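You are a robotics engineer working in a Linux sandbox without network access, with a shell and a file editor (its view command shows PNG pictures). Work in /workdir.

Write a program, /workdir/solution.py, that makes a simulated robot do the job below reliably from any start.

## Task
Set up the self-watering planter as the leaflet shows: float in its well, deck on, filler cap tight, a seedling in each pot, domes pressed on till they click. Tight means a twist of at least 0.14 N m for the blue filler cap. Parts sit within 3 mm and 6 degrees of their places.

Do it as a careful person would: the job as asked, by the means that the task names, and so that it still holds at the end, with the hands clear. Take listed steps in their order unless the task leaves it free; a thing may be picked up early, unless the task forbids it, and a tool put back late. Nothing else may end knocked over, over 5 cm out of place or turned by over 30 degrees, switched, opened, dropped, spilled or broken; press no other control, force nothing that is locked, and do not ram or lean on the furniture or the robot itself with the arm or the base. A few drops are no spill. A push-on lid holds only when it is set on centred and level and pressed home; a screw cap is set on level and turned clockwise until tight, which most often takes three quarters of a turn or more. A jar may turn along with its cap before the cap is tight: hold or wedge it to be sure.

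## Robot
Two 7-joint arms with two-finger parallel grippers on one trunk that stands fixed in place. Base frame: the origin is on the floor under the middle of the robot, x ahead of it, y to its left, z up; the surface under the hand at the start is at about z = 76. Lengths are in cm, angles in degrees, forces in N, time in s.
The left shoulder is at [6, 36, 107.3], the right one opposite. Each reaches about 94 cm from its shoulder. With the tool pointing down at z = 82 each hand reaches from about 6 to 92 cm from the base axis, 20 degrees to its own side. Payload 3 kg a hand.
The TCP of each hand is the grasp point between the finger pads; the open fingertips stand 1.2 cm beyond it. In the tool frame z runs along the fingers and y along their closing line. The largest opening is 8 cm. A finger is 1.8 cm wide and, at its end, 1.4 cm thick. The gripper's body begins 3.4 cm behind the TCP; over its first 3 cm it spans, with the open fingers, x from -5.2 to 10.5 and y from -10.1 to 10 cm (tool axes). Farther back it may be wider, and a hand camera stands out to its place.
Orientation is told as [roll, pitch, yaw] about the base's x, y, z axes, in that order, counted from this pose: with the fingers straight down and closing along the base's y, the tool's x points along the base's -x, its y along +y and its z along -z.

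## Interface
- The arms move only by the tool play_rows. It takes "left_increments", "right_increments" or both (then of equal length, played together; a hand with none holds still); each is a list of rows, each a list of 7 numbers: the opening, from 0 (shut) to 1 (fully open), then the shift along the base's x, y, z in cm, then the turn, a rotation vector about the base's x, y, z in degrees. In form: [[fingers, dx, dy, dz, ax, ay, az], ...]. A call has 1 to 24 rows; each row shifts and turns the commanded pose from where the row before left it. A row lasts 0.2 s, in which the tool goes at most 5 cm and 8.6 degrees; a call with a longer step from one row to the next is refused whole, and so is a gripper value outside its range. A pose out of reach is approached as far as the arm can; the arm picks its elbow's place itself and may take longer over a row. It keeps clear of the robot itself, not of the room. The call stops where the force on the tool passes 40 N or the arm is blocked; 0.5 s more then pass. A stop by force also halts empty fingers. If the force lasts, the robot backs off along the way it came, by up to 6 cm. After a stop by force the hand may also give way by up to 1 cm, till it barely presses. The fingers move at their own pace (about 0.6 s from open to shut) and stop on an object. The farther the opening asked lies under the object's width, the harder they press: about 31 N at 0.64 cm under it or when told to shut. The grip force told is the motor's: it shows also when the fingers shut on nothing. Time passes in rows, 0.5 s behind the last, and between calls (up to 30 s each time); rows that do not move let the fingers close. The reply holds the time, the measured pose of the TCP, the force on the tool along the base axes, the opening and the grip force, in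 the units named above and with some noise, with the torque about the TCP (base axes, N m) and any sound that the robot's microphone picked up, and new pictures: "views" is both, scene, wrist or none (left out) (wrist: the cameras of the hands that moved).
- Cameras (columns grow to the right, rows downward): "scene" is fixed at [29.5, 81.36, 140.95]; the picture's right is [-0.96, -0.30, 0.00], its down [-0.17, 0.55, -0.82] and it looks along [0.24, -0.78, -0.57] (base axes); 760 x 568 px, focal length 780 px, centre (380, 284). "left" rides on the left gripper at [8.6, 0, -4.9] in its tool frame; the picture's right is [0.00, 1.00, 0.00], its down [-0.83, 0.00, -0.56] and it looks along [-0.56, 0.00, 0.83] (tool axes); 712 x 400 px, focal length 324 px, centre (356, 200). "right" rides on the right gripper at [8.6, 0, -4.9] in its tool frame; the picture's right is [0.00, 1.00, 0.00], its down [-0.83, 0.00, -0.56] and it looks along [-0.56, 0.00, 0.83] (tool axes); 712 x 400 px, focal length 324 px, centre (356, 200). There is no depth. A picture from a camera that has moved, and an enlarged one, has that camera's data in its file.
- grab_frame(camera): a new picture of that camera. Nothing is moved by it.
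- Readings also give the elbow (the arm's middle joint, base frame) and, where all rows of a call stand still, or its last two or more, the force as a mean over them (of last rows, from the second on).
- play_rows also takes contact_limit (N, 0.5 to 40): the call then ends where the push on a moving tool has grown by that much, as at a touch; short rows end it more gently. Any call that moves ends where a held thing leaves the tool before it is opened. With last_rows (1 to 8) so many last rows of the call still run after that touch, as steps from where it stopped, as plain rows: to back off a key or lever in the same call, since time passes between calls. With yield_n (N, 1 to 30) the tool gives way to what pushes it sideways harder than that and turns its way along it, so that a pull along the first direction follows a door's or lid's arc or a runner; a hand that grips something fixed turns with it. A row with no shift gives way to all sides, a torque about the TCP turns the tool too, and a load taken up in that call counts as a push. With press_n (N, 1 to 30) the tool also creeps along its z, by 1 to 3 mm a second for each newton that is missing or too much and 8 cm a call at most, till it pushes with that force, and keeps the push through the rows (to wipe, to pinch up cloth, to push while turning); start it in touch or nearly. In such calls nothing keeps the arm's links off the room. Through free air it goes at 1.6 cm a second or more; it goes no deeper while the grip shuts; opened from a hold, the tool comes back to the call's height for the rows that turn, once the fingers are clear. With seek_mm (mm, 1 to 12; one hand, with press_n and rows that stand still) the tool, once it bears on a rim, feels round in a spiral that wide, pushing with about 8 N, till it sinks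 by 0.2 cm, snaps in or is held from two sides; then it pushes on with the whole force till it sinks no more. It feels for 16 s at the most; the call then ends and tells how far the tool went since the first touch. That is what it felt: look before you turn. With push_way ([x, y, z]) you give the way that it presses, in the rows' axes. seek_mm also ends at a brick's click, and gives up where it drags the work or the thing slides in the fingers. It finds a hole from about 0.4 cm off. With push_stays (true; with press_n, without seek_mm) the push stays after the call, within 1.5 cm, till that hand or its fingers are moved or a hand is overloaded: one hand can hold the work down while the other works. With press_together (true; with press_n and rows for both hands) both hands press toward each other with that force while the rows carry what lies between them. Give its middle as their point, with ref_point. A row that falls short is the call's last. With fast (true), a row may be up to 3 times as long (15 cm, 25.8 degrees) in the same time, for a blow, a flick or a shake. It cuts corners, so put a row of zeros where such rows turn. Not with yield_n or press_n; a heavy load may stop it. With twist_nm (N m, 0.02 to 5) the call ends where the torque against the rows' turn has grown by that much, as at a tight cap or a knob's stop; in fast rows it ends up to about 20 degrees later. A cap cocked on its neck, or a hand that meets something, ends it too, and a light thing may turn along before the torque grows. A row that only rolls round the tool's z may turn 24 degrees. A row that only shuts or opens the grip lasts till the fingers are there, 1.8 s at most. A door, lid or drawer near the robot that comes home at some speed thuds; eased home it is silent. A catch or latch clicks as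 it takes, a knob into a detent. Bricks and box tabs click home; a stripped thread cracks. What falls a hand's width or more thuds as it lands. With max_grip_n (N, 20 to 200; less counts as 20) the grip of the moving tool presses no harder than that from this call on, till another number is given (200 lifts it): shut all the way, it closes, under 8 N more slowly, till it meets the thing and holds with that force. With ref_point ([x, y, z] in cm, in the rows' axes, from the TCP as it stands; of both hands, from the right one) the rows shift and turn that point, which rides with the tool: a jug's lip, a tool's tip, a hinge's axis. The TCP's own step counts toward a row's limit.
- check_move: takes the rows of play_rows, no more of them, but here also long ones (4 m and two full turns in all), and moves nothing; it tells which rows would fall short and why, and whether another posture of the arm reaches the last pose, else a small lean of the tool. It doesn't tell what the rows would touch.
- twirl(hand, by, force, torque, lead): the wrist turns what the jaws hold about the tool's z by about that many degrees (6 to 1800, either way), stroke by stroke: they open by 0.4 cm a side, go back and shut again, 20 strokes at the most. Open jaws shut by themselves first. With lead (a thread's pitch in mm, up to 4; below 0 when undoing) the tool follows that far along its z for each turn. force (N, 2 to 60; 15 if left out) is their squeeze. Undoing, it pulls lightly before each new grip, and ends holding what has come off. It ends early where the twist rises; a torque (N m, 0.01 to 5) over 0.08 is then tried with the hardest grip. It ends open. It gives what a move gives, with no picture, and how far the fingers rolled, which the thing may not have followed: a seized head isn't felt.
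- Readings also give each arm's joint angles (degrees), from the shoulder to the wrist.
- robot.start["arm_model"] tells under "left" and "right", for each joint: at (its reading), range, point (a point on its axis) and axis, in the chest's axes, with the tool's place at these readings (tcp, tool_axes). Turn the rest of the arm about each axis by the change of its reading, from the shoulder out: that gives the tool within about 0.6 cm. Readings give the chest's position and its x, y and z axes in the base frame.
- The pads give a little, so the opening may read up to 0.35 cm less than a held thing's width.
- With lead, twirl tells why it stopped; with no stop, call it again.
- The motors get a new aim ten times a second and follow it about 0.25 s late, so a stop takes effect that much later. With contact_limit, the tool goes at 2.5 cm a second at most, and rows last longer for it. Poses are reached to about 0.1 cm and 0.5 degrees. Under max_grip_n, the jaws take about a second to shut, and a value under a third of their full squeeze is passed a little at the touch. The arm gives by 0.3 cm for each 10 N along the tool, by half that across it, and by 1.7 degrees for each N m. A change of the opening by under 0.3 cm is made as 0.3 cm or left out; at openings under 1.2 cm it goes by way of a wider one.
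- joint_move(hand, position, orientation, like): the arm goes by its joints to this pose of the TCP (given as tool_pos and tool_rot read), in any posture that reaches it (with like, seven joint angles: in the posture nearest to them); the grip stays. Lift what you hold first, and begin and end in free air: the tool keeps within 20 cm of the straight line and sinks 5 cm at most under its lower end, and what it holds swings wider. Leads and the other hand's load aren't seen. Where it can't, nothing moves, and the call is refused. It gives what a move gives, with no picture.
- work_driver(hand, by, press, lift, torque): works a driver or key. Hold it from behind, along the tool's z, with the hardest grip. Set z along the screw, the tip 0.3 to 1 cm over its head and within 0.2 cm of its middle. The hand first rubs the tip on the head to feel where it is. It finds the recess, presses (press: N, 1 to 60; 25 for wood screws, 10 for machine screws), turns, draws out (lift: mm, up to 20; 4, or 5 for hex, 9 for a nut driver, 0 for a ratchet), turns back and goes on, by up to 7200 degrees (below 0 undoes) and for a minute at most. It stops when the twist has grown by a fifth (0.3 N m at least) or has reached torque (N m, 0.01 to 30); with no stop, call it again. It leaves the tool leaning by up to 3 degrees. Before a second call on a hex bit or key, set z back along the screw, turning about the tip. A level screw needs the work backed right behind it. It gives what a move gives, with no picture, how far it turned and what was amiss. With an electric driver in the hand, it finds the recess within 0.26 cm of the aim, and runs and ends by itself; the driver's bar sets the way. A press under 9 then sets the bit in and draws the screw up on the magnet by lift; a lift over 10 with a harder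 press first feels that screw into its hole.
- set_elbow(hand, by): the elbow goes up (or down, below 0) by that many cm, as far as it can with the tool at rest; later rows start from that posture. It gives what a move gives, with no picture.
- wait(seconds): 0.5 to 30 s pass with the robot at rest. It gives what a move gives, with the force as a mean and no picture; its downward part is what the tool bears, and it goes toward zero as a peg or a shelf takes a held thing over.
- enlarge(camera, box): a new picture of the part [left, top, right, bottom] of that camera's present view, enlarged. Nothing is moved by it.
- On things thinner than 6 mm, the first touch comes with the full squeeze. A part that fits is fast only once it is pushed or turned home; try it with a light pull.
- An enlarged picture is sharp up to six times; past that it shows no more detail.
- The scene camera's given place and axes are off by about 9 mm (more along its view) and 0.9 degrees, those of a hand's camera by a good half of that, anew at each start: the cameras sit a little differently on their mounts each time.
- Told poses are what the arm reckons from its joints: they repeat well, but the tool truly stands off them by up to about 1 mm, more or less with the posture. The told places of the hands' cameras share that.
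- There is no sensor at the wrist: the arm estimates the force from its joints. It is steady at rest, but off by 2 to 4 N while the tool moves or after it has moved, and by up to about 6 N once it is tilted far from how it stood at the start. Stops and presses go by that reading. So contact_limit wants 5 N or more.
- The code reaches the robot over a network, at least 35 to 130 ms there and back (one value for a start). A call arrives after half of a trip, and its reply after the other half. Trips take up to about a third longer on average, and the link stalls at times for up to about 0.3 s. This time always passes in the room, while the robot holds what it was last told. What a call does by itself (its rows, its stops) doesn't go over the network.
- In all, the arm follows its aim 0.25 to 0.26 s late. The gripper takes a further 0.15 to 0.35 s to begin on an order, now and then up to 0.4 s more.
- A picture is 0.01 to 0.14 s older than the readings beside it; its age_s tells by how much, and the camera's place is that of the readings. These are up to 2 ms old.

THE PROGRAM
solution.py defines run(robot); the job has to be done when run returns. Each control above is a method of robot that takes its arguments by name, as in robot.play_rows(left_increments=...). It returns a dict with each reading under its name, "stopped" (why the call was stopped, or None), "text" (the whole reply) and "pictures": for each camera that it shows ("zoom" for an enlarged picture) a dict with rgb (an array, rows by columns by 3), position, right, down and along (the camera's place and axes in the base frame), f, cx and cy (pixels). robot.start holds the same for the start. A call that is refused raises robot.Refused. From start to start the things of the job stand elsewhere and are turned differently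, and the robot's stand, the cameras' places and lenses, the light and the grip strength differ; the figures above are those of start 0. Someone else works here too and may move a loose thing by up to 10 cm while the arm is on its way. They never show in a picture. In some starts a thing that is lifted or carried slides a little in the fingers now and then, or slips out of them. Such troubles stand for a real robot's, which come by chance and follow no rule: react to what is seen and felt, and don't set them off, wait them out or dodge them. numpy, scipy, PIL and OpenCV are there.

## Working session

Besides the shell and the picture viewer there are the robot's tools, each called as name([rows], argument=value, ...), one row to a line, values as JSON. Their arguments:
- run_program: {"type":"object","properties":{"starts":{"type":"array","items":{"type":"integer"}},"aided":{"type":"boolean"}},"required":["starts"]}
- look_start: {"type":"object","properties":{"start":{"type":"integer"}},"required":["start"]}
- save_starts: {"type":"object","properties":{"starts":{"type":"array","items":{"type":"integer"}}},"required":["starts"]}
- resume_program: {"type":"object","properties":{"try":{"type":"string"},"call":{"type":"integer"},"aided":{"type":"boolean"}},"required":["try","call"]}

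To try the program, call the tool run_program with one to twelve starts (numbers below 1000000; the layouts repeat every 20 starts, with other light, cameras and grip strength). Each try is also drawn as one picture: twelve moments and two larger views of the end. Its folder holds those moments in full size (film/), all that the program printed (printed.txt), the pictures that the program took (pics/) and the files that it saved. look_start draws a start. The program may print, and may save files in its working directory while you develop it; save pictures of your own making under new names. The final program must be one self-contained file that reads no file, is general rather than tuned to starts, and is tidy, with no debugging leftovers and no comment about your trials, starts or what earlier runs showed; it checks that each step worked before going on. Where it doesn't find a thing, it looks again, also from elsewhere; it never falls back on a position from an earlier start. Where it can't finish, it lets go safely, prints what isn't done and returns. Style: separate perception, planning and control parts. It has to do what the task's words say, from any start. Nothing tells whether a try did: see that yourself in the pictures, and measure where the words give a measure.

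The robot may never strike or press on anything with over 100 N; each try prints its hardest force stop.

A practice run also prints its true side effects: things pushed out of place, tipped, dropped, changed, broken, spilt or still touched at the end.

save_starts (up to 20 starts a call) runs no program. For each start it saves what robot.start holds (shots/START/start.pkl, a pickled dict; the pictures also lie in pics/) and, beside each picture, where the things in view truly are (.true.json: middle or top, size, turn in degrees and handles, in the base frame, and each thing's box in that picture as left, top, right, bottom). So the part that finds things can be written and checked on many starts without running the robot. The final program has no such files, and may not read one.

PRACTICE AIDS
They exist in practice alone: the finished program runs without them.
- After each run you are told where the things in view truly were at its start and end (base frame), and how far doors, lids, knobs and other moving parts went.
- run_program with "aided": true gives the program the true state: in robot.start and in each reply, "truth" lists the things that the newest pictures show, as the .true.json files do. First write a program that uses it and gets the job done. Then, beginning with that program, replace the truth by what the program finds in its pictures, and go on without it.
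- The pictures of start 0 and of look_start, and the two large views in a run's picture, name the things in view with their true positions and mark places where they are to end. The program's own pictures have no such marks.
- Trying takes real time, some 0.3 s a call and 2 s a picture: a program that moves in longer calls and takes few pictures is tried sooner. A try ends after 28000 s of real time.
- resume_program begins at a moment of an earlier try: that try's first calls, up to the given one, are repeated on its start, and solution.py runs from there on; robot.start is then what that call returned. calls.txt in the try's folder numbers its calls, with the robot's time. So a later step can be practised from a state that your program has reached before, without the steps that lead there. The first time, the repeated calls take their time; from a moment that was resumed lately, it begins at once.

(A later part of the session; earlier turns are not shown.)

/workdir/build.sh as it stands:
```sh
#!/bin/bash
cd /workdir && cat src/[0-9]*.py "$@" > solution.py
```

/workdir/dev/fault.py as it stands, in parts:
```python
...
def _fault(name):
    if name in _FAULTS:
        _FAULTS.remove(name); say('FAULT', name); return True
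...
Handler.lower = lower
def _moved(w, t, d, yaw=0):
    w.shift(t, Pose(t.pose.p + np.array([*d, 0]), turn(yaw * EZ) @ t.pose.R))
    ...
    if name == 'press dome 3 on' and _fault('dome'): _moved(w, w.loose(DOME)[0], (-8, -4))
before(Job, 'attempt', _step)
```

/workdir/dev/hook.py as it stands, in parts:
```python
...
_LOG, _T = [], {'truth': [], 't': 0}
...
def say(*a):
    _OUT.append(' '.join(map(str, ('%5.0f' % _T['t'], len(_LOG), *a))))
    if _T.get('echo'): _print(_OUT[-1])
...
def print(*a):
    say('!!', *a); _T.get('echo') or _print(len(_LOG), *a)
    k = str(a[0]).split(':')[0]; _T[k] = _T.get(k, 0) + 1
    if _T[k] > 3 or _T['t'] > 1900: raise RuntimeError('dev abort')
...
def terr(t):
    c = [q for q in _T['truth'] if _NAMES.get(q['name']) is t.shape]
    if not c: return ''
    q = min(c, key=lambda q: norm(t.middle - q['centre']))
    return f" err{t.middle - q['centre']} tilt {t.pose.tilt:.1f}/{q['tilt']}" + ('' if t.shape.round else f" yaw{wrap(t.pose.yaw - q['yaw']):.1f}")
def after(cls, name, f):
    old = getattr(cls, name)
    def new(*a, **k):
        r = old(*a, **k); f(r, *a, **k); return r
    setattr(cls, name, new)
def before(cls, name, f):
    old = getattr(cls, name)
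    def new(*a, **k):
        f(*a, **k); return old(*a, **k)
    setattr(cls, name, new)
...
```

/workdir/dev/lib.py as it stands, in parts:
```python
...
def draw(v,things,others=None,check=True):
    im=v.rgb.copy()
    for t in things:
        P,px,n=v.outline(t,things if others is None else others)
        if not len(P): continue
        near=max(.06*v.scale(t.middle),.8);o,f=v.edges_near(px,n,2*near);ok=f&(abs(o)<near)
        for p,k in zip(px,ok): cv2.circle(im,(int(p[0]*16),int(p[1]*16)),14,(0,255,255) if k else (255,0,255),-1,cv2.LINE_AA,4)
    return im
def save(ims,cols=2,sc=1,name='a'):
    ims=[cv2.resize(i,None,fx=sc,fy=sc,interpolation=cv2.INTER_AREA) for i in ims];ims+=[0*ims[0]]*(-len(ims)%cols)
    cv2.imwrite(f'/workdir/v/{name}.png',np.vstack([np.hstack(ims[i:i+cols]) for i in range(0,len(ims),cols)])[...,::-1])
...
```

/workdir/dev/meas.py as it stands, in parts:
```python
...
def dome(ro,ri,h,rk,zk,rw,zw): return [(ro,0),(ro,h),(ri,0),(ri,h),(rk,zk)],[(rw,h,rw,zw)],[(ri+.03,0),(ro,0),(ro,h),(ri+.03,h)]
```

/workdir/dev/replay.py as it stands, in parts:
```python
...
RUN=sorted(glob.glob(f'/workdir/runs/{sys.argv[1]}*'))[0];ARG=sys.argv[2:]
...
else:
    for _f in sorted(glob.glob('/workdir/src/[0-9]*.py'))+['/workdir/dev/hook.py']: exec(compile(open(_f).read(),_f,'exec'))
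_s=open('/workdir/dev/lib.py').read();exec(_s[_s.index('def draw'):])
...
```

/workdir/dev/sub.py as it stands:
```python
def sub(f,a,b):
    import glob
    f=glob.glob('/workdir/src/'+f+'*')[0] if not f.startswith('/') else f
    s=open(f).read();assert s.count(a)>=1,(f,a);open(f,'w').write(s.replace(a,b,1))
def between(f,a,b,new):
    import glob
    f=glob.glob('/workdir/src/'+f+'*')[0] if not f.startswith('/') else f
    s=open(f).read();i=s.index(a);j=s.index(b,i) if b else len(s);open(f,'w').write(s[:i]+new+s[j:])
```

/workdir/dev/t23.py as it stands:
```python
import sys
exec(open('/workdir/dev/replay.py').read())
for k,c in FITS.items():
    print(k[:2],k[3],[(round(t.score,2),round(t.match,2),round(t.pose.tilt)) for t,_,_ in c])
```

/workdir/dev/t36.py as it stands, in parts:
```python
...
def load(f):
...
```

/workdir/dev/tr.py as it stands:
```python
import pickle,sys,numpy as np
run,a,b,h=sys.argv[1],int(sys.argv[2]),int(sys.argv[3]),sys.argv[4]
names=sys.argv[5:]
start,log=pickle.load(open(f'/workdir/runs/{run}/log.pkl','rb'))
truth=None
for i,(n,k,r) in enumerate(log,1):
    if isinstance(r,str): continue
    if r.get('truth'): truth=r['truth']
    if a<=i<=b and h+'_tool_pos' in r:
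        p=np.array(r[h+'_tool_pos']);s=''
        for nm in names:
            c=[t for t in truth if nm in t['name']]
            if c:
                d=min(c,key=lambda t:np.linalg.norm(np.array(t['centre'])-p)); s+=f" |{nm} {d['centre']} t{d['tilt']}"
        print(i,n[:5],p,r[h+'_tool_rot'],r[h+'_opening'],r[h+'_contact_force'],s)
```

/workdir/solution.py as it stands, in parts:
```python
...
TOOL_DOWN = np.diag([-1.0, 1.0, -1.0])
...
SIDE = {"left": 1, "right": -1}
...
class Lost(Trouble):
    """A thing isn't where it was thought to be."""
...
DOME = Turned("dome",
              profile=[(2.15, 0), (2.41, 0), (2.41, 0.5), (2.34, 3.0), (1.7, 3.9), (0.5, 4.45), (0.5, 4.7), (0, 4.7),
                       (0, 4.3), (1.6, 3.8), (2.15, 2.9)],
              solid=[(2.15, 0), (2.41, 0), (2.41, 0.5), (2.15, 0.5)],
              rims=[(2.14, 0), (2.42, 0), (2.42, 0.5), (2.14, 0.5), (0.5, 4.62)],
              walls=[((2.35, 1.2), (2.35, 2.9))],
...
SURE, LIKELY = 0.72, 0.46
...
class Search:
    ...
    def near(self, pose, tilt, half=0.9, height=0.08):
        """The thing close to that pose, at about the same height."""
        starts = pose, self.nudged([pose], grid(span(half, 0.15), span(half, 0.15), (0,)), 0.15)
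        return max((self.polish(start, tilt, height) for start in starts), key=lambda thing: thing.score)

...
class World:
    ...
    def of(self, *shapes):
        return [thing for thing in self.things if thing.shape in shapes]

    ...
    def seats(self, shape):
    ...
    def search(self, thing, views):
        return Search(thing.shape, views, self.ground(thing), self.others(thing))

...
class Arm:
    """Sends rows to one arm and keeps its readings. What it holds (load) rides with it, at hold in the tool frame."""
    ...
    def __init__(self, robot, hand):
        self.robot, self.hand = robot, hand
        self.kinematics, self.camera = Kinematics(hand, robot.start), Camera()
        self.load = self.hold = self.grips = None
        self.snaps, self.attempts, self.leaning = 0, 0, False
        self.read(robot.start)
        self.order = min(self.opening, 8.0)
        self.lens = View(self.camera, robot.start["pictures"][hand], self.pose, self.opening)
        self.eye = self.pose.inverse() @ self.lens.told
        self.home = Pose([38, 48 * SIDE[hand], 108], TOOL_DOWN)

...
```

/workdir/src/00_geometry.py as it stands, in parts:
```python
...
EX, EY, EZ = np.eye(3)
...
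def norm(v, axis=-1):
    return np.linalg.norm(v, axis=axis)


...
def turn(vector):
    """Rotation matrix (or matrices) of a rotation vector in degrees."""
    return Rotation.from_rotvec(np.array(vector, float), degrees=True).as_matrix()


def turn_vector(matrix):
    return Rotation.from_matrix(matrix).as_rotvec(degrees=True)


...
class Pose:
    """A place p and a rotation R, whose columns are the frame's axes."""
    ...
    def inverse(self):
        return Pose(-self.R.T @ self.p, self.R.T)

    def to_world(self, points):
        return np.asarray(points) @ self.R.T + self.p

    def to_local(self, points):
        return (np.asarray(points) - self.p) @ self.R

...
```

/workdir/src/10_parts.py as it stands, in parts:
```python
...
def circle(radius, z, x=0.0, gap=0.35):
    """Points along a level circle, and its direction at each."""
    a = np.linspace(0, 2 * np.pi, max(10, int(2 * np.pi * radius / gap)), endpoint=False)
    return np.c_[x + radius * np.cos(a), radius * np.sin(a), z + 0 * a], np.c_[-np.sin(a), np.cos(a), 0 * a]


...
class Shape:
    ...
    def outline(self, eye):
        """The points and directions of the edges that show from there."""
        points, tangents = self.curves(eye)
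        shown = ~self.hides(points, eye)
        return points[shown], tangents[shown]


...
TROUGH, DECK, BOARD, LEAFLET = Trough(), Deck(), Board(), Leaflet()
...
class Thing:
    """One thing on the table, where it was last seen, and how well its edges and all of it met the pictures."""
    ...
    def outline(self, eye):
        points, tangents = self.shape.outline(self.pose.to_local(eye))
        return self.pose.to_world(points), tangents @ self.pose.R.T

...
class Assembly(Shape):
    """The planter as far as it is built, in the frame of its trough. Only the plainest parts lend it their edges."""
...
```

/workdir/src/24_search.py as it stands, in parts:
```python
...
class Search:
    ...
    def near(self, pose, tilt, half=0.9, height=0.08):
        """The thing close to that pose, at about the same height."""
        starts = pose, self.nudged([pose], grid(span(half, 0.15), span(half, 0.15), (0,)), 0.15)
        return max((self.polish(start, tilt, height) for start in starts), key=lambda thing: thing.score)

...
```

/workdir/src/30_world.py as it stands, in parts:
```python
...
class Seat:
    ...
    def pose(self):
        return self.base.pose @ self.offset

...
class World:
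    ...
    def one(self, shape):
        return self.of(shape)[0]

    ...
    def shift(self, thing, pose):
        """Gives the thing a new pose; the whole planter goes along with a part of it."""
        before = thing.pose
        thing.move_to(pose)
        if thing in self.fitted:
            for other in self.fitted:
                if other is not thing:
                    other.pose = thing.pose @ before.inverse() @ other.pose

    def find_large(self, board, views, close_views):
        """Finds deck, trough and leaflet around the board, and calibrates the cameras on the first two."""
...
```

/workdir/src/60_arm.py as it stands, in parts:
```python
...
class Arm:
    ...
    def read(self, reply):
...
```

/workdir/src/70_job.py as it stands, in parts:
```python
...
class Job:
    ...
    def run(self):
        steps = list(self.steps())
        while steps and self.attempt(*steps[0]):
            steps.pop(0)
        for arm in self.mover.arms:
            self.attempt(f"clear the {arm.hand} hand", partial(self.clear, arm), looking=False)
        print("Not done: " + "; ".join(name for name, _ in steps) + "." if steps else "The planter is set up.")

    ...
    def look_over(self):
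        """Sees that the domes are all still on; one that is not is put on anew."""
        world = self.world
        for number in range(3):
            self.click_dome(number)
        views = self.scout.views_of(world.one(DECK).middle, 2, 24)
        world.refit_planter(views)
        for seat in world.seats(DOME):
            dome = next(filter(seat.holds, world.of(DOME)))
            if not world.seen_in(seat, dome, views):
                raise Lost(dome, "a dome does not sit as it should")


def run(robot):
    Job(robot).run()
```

View /workdir/v/a.png

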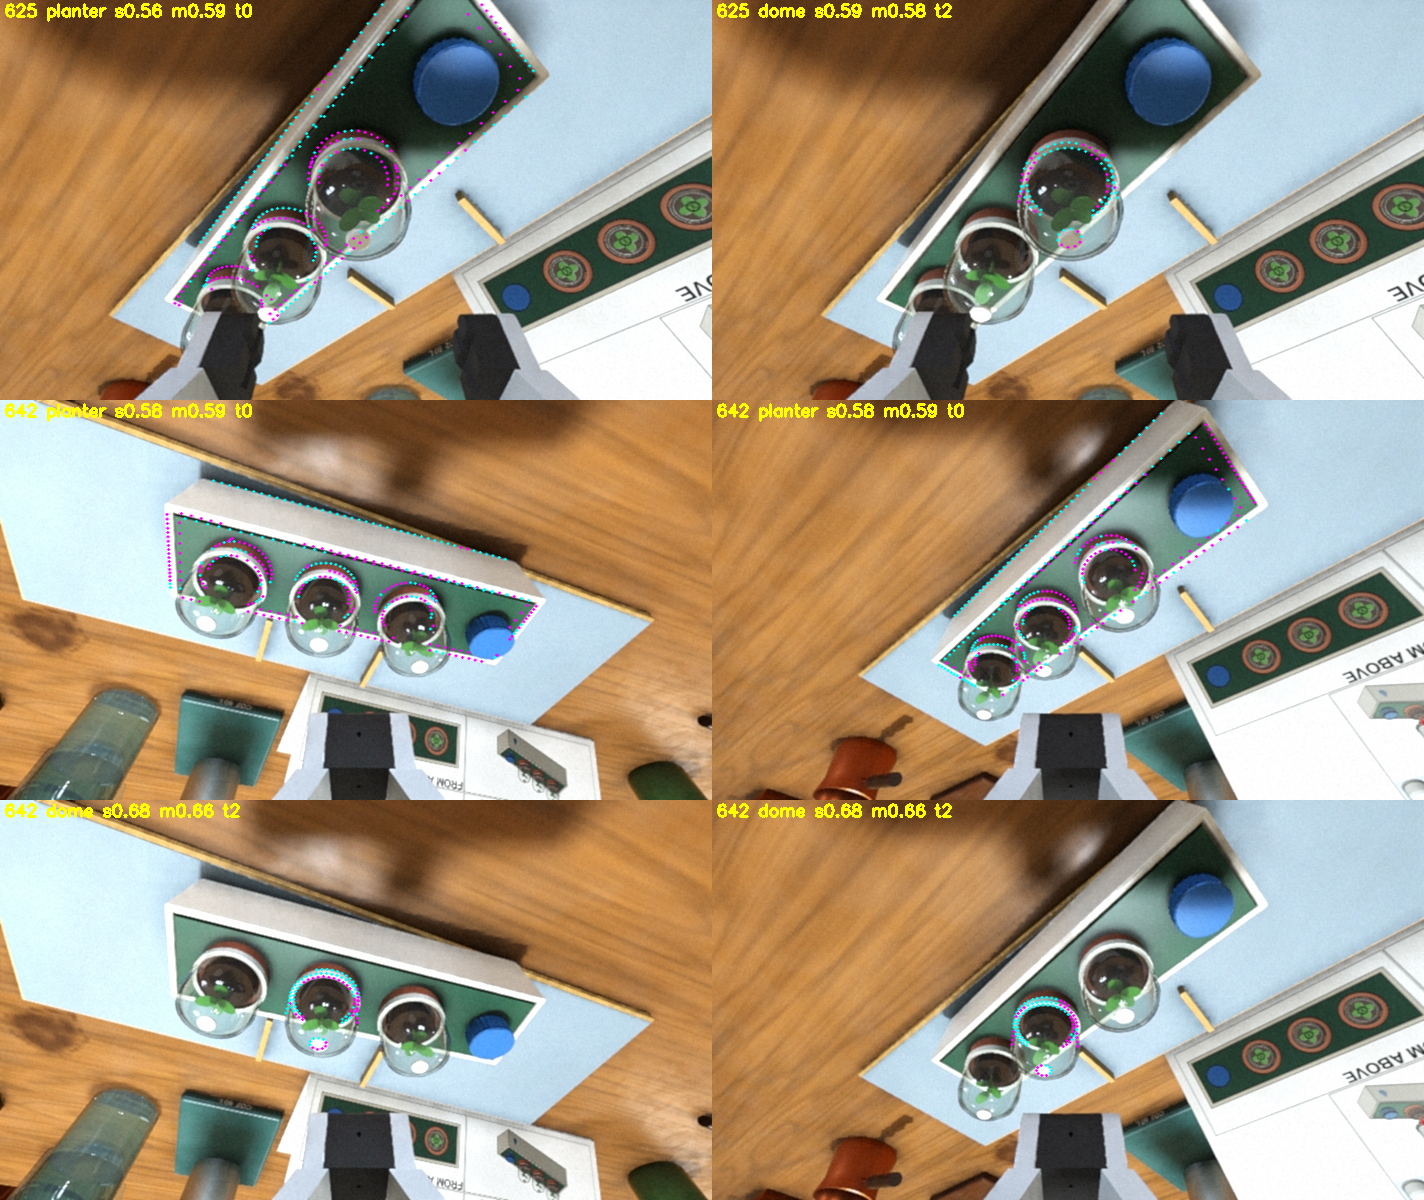

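```bash
cd /workdir && cat > dev/t40.py <<'EOF'
"belief vs truth at a refit_planter call: t40.py RUN call"
import sys
RUN0,N=sys.argv[1],int(sys.argv[2])
src=open('/workdir/dev/replay.py').read()
a,b=src.split("_T['echo']=True")
sys.argv=['x',RUN0,'own','quiet']
exec(a)
_p=_print
def grab(w,views):
    if len(_LOG) in map(int,os.environ.get('at',str(N)).split()):
        names={id(v):k for k,v in globals().items() if k.isupper()}
        pickle.dump(dict(things=[(names[id(t.shape)],t.pose.p,t.pose.R,t in w.fitted) for t in w.things],level=w.level,what='TROUGH',truth=_T['truth'],
      views=[(dict(right=v.told.R[:,0],down=v.told.R[:,1],along=v.told.R[:,2],position=v.told.p,f=v.f,cx=v.centre[0]+.5,cy=v.centre[1]+.5,rgb=v.rgb),v.tool.p,v.tool.R,2*norm(v.fingers[0].pose.p-v.tool.p),v.camera.mount.p,v.camera.mount.R,v.camera.cast) for v in views]),open(f'/workdir/dev/rp_{RUN0}_{len(_LOG)}.pkl','wb'))
        for t in w.fitted: _p(len(_LOG),t.name,w.one(TROUGH).pose.to_local(t.pose.p),terr(t))
    if len(_LOG)>=N: raise End
before(World,'refit_planter',grab)
exec("_T['echo']=True"+b)
EOF
at="625 642" python dev/t40.py 023_start34 642 | tail -12
cat > /tmp/t.py <<'EOF'
__name__='x';exec(open('/workdir/dev/t36.py').read())
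w,t,vs,truth=load('/workdir/dev/rp_023_start34_642.pkl')
q=[q for q in truth if q['name'].endswith('trough')][0]
T=Pose(np.array(q['centre'])-2.9*EZ,turn(q['yaw']*EZ));print(q['centre'],q['yaw'],vs[0].camera.mount.p,turn_vector(vs[0].camera.mount.R))
A=Assembly(w.fitted)
ims=[]
for v in vs:
    im=cv2.resize(v.rgb,None,fx=2,fy=2,interpolation=cv2.INTER_CUBIC)
    for p in v.outline(Thing(A,T))[1]: cv2.circle(im,(int((2*p[0]+.5)*16),int((2*p[1]+.5)*16)),16,(255,0,255),-1,cv2.LINE_AA,4)
    ims.append(im[:640,200:1200])
save(ims,1)
EOF
python /tmp/t.py
```

```text
642 float [9.93 0.13 0.78] 
642 deck [-0.    0.    5.24]  err[-0.08  0.02  0.02] tilt 0.4/0 yaw0.1
642 filler cap [9.93 0.14 6.41]  err[-0.06 -0.39  0.24] tilt 0.4/0
642 pot [-8.41 -0.11  2.77]  err[-0.13  0.37 -0.07] tilt 0.4/0
642 pot [-2.29 -0.03  2.77]  err[ 0.02  0.12 -0.04] tilt 0.4/0
642 pot [3.82 0.05 2.76]  err[-0.13 -0.13 -0.01] tilt 0.4/0
642 seedling [-8.41 -0.11  3.17]  err[-0.03  0.46 -0.08] tilt 0.4/0
642 seedling [-2.29 -0.03  3.16]  err[ 0.03  0.21 -0.06] tilt 0.4/0
642 seedling [3.82 0.05 3.16]  err[-0.22 -0.24 -0.03] tilt 0.4/0
642 dome [-8.41 -0.11  6.83]  err[-0.12  0.34 -0.06] tilt 0.4/0
642 dome [-2.3  -0.03  6.82]  err[ 0.04  0.09 -0.03] tilt 0.4/0
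642 dome [3.81 0.05 6.75]  err[-0.11 -0.15 -0.06] tilt 0.4/0
[50.7, -5.6, 80.0] 95.0 [-0.09 -0.09  0.45] [ 0.18 -0.11 -0.28]
```

View /workdir/v/a.png

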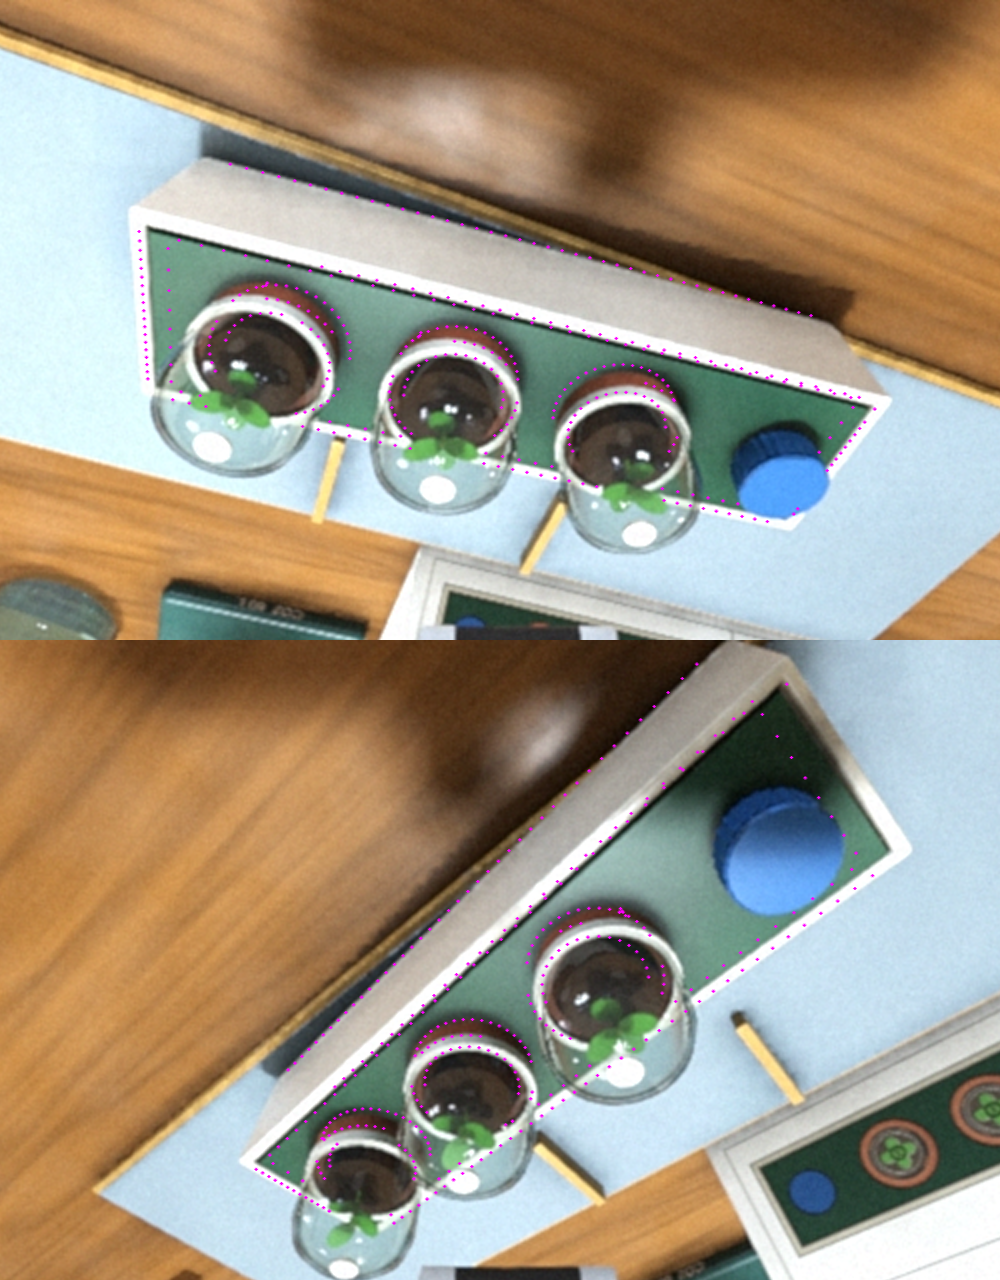

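```bash
cd /workdir && cat > /tmp/e.py <<'EOF'
exec(open('/workdir/dev/sub.py').read())
sub('30','''        if thing in self.fitted:
            for other in self.fitted:
                if other is not thing:
                    other.pose = thing.pose @ before.inverse() @ other.pose
''','''        if thing in self.fitted:
            motion = (thing.pose @ before.inverse()).rigid()
            for other in self.fitted:
                if other is not thing:
                    other.pose = motion @ other.pose
''')
sub('00','''    def to_world(self''','''    def rigid(self):
        """Rid of rounding errors, which would grow where poses are worked out of one another again and again."""
        return Pose(self.p, turn(turn_vector(self.R)))

    def to_world(self''')
sub('24','''height) for start in starts), key=lambda thing: thing.score)''','''height) for start in starts), key=lambda thing: thing.certainty)''')
EOF
python /tmp/e.py; python dev/t23.py 023_start34 own quiet all 481 484; cat > /tmp/t.py <<'EOF'
import sys
sys.argv=['x','023_start34','own','quiet','481','484']
exec(open('/workdir/dev/replay.py').read())
ims=[]
for k,c in FITS.items():
    if k[3]==1 and c[0][1][0].f>400:
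        for t,vs,oth in [c[0]]+[max(c,key=lambda c:c[0].score)]*(len(c)>2): ims.append(draw(vs[0],[t],oth))
        if len(c)==2: ims.append(vs[0].rgb)
save(ims,2)
EOF
python /tmp/t.py
```

```text
(481, 'dome') 1 [(0.41, 0.72, 0), (0.41, 0.72, 0)]
(484, 'dome') 1 [(0.41, 0.77, 0), (0.45, 0.57, 0), (0.56, 0.66, 3), (0.41, 0.77, 0), (0.52, 0.62, 15), (0.48, 0.53, 36), (0.58, 0.57, 12), (0.62, 0.61, 9), (0.43, 0.46, 130)]
(484, 'dome') 2 [(0.44, 0.62, 0), (0.49, 0.58, 0), (0.56, 0.58, 3), (0.38, 0.65, 0), (0.57, 0.59, 16), (0.61, 0.65, 14), (0.57, 0.51, 33), (0.52, 0.49, 124), (0.52, 0.5, 128)]
```

View /workdir/v/a.png

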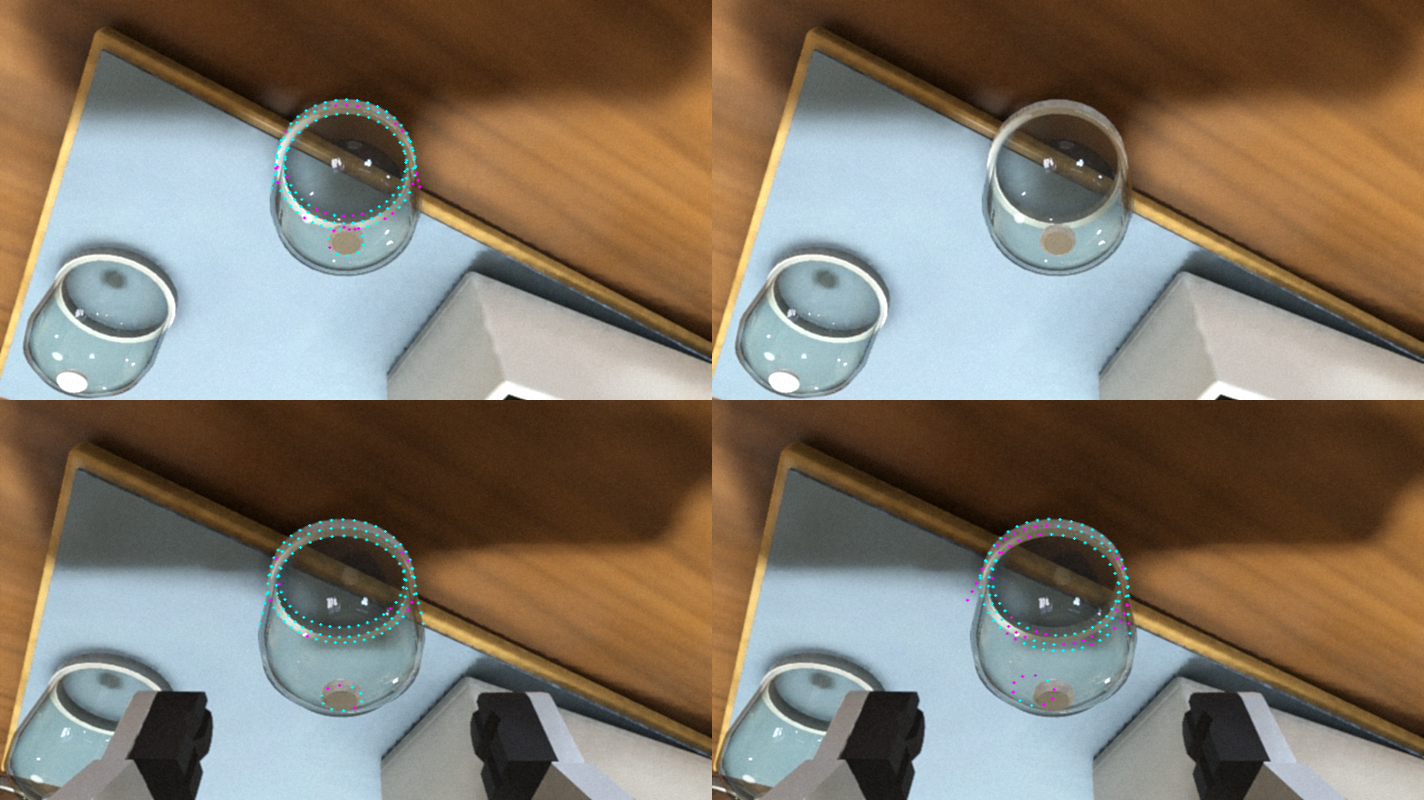

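```bash
cd /workdir && awk '$2>=102 && $2<=127' runs/023_start27/trace.txt | grep -v parts | cut -c1-190; python dev/tr.py 023_start27 146 168 left float deck | cut -c1-200 | head -14; echo; awk '$2>=322 && $2<=336' runs/023_start2/trace.txt | cut -c1-250;  echo; awk '$2>=438 && $2<=462' runs/023_start19/trace.txt | cut -c1-200; grep -A7 "FAULT domeoff" runs/023_start19/trace.txt | cut -c1-200
```

```text
  110 102   large [('work board', [56.7, 9.9, 76.6], 0.67, -90, 0), ('deck', [62.3, 10.0, 79.3], 0.47, -90, 0), ('trough', [51.3, 10.0, 80.0], 0.7, -90, 0), ('leaflet', [76.5, 30.6, 89.7], 0
  110 102 == stand the trough firmly
  110 102 == put the float in its well
  110 102 take right float cost 2.2 [53.8 -9.8 82.5] y-15 l[ 0. -0.] -> [51.3 -0.4 77.9] tilt 0>0
  142 106   refit float 1 s0.75 m0.72 n2 [53.83 -9.8  79.79] t0  err[ 0.03  0.   -0.11] tilt 0.0/0
  147 109   refit float 1 s0.75 m0.72 n2 [53.81 -9.82 79.82] t0  err[ 0.01 -0.02 -0.08] tilt 0.0/0
  147 109   refit float 2 s0.81 m0.78 n2 [53.82 -9.81 79.82] t0  err[ 0.02 -0.01 -0.08] tilt 0.0/0
  160 119   held float m0.65 slid [-0.01 -0.   -0.01] [-0.    0.01 -0.  ]  err[-0.03 -0.02 -0.05] tilt 0.4/0
  160 120   planter ['0.78', '0.78']  err[-0.03  0.05  0.02] tilt 0.0/0 yaw0.0
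  160 120   base trough ['0.79'] [51.27 10.04 80.02]  err[-0.03  0.04  0.02] tilt 0.0/0 yaw0.0
  169 124   lowered left -0.00 off [ 0.04 -0.05 -0.  ] F [-0.3 -1.4  0.3] op 0.7 dq 17
  173 127   planter ['0.77', '0.77']  err[-0.03  0.02  0.02] tilt 0.1/0 yaw0.1
  173 127   seen_in float True [(0.63, 0.57, [0.01, -0.0, -0.02], 0.1), (0.69, 0.65, [0.06, 0.08, 0.47], 5.1)]
  173 127 == put the deck on
  173 127 take left deck cost 5.8 [62.3  9.2 79.6] y0 l[-0. -0.] -> [51.3 10.  82.4] tilt 0>0
148 play_ [51.21  9.2  85.3 ] [0.0, -0.4, -0.3] 2.1 [-0.1, -0.8, -2.2]  |float [51.3, -0.4, 80.7] t0 |deck [51.3, 10.0, 85.0] t0
149 play_ [51.22  9.17 85.3 ] [-0.2, -0.2, 0.0] 2.1 [0.0, -1.4, -0.2]  |float [51.3, -0.4, 80.7] t0 |deck [51.3, 10.0, 85.0] t0
150 play_ [51.22  9.17 85.31] [-0.2, -0.2, 0.0] 2.1 [0.0, -1.3, -0.2]  |float [51.3, -0.4, 80.7] t0 |deck [51.3, 10.0, 85.0] t0
151 play_ [51.23  9.22 84.14] [0.1, -0.7, -0.4] 2.1 [0.2, 0.1, -2.3]  |float [51.3, -0.4, 80.7] t0 |deck [51.3, 10.0, 83.9] t1
152 wait [51.24  9.23 84.13] [0.1, -0.7, -0.4] 2.1 [0.4, -0.3, -2.4]  |float [51.3, -0.4, 80.7] t0 |deck [51.3, 10.0, 83.9] t1
153 play_ [51.23  9.21 84.66] [0.1, -0.6, -0.4] 2.1 [0.8, -0.2, 0.1]  |float [51.3, -0.4, 80.7] t0 |deck [51.3, 10.0, 84.4] t1
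154 play_ [51.08  9.19 85.3 ] [-0.3, -0.3, -0.3] 2.1 [-0.4, -1.3, -1.6]  |float [51.3, -0.4, 80.7] t0 |deck [51.2, 10.0, 85.1] t0
155 play_ [51.08  9.19 85.28] [0.1, 0.0, -0.4] 2.1 [-0.1, -0.7, -0.6]  |float [51.3, -0.4, 80.7] t0 |deck [51.2, 10.0, 85.0] t0
156 play_ [50.96  9.21 85.23] [-0.3, -0.3, 0.1] 2.1 [1.6, 1.2, -3.0]  |float [51.3, -0.4, 80.7] t0 |deck [51.1, 10.0, 85.0] t0
157 play_ [51.06  9.14 84.2 ] [-0.3, -0.3, -0.4] 2.1 [-0.5, -0.2, -1.4]  |float [51.3, -0.4, 80.7] t0 |deck [51.2, 10.0, 84.0] t0
158 wait [51.06  9.15 84.2 ] [-0.3, -0.2, -0.4] 2.1 [-0.6, -0.4, -1.2]  |float [51.3, -0.4, 80.7] t0 |deck [51.2, 10.0, 84.0] t0
159 play_ [51.04  9.2  84.68] [-0.2, -0.3, -0.4] 2.1 [0.1, -0.2, -1.9]  |float [51.3, -0.4, 80.7] t0 |deck [51.2, 10.0, 84.4] t0
160 play_ [51.39  9.15 85.3 ] [-0.3, -0.3, -0.4] 2.1 [-1.7, 0.6, -2.4]  |float [51.3, -0.4, 80.7] t0 |deck [51.5, 10.0, 85.1] t0
161 play_ [51.34  9.21 85.28] [0.1, 0.1, 0.1] 2.1 [-0.3, -0.1, -2.6]  |float [51.3, -0.4, 80.7] t0 |deck [51.4, 10.0, 85.1] t0

  522 323   lowered left -0.00 off [-0.02  0.01 -0.  ] F [-0.8  0.1 -1.1] op 4.59 dq 4
  526 326   planter ['0.83', '0.83']  err[-0.    0.12 -0.02] tilt 0.1/0 yaw0.2
  526 326   seen_in pot True [(0.79, 0.82, [-0.02, -0.01, -0.02], 0.0), (0.8, 0.83, [-0.05, -0.01, -0.04], 0.1)]
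  526 326 == put pot 3 in
  526 326 take right pot cost 9.6 [56.7 29.4 78.4] y180 l[ -0. -49.] -> [53.6 14.  76. ] tilt 79>0
  531 329    check_move {} right hand would fall short: row 6 (row 6: the arm would meet the other arm; short by 1.3 cm and 3.0 degrees; another posture of the arm reaches the last pose) None None
  540 332    play_rows {} right hand out of reach, approached as far as the arm can: row 9 (row 9: the arm would meet the other arm; short by 0.3 cm and 1.0 degrees) [49.78, 29.22, 107.94] [2.2, -0.2, -1.0]
  540 332 !! To put pot 3 in: the right arm did not get where it should: it fell short.
  540 332 take left pot cost 10.5 [56.8 29.4 78.5] y-0 l[-0. -9.] -> [52.2 36.  76.5] tilt 79>16
  540 333    check_move {} right hand would fall short: row 1 (row 1: the arm would meet the other arm; short by 3.1 cm and 0.0 degrees; another posture of the arm reaches the last pose) None None

  723 439   held seedling m0.72 slid [-0.02  0.01 -0.03] [ 0.02 -0.05  0.  ]  err[ 0.05  0.05 -0.07] tilt 0.3/0
  723 440   planter ['0.77', '0.77']  err[0.02 0.1  0.02] tilt 0.6/0 yaw0.2
  723 440   base pot ['0.75'] [64.89  7.41 81.93]  err[-0.01  0.11  0.03] tilt 0.6/0
  734 445   lowered left -0.05 off [ 0.02 -0.   -0.05] F [1.9 0.9 0.3] op 3.15 dq 9
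  738 448   planter ['0.81', '0.81']  err[0.03 0.13 0.02] tilt 0.6/0 yaw0.2
  738 448   seen_in seedling False [(0.46, 0.43, [0.03, 0.06, -0.04], 0.1), (0.59, 0.62, [0.05, 0.2, 0.37], 6.6)]
  738 448 !! To put seedling 3 in: the seedling does not sit as it should.
  749 457   planter ['0.77', '0.77']  err[0.02 0.1  0.04] tilt 0.6/0 yaw0.2
  749 457   seen_in seedling True [(0.58, 0.63, [0.04, 0.07, -0.07], 0.4), (0.57, 0.61, [0.0, -0.23, -0.01], 4.9)]
  749 457 == press dome 1 on
  749 457 take right dome cost 3.5 [ 64.3 -16.2  79.8] y-60 l[9. 5.] -> [64.1 -5.4 84. ] tilt 0>1
  890 549 FAULT domeoff
  900 553    play_rows {'contact_limit': 6.0} stopped in row 21 (right hand): the force on the tool changed by as much as was asked [65.28, 7.52, 87.7] [2.1, 0.1, 1.3]
  901 554   lowered left 0.95 off [0.06 0.01 0.95] F [2.2 0.  1.3] op 4.53 dq 11
  905 558   held dome m0.72 slid [-0.01  0.01 -0.01] [ 0.03  0.   -0.01]  err[-0.01  0.01  0.05] tilt 0.6/0
  905 559   planter ['0.80', '0.80']  err[-0.07  0.02  0.03] tilt 0.5/0 yaw0.2
  905 559   base pot ['0.78'] [64.92  7.4  81.94]  err[0.02 0.1  0.04] tilt 0.5/0
  915 563   lowered left 0.03 off [ 0.01 -0.05  0.03] F [ 3.  -1.4  0.9] op 4.53 dq 11
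  918 566   planter ['0.76', '0.76']  err[-0.09  0.06  0.04] tilt 0.5/0 yaw0.3
```

```bash
cd /workdir && cat > /tmp/e.py <<'EOF'
exec(open('/workdir/dev/sub.py').read())
between('70','        for seat in world.seats(DOME):\n            dome = next','\n\ndef run(robot)','''        for dome in world.of(DOME):
            if world.search(dome, views).near(dome.pose, 1).certainty < LIKELY:
                raise Lost(dome, "a dome is no longer on its pot")
''')
sub('60','Pose([38, 48 * SIDE[hand], 108], TOOL_DOWN)','Pose([35, 54 * SIDE[hand], 108], TOOL_DOWN)')
sub('/workdir/dev/mkfault.py',"def _moved(","""_press = Arm.press
def press(s, force, *a, **k):
    if not k and 'nopress' in _FAULTS:
        if force == 30: _fault('nopress')
        return
    return _press(s, force, *a, **k)
Arm.press = press
def _moved(""")
sub('/workdir/dev/hook.py',"before(Job, 'attempt'","after(Job, 'look_over', lambda r, j: say('  over', [(round(f.score, 2), round(f.match, 2)) for f in _F if f.shape is DOME]))\nbefore(Job, 'attempt'")
EOF
python /tmp/e.py; tail -22 src/70_job.py; python dev/mkfault.py 13:nopress,pot,trough1 && ./build.sh dev/hook.py dev/fault.py && python -c "import ast;ast.parse(open('solution.py').read())"
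```

```text
                if not clicked():
                    arm.press(force)
            arm.follow([arm.pose.along(-4)], 2.0)
            if not clicked():
                self.world.fitted.remove(dome)
                self.take_for(seat)
                raise Trouble("no click was heard, so the dome is set on anew")

    def look_over(self):
        """Sees that the domes are all still on; one that is not is put on anew."""
        world = self.world
        for number in range(3):
            self.click_dome(number)
        views = self.scout.views_of(world.one(DECK).middle, 2, 24)
        world.refit_planter(views)
        for dome in world.of(DOME):
            if world.search(dome, views).near(dome.pose, 1).certainty < LIKELY:
                raise Lost(dome, "a dome is no longer on its pot")


def run(robot):
    Job(robot).run()
```

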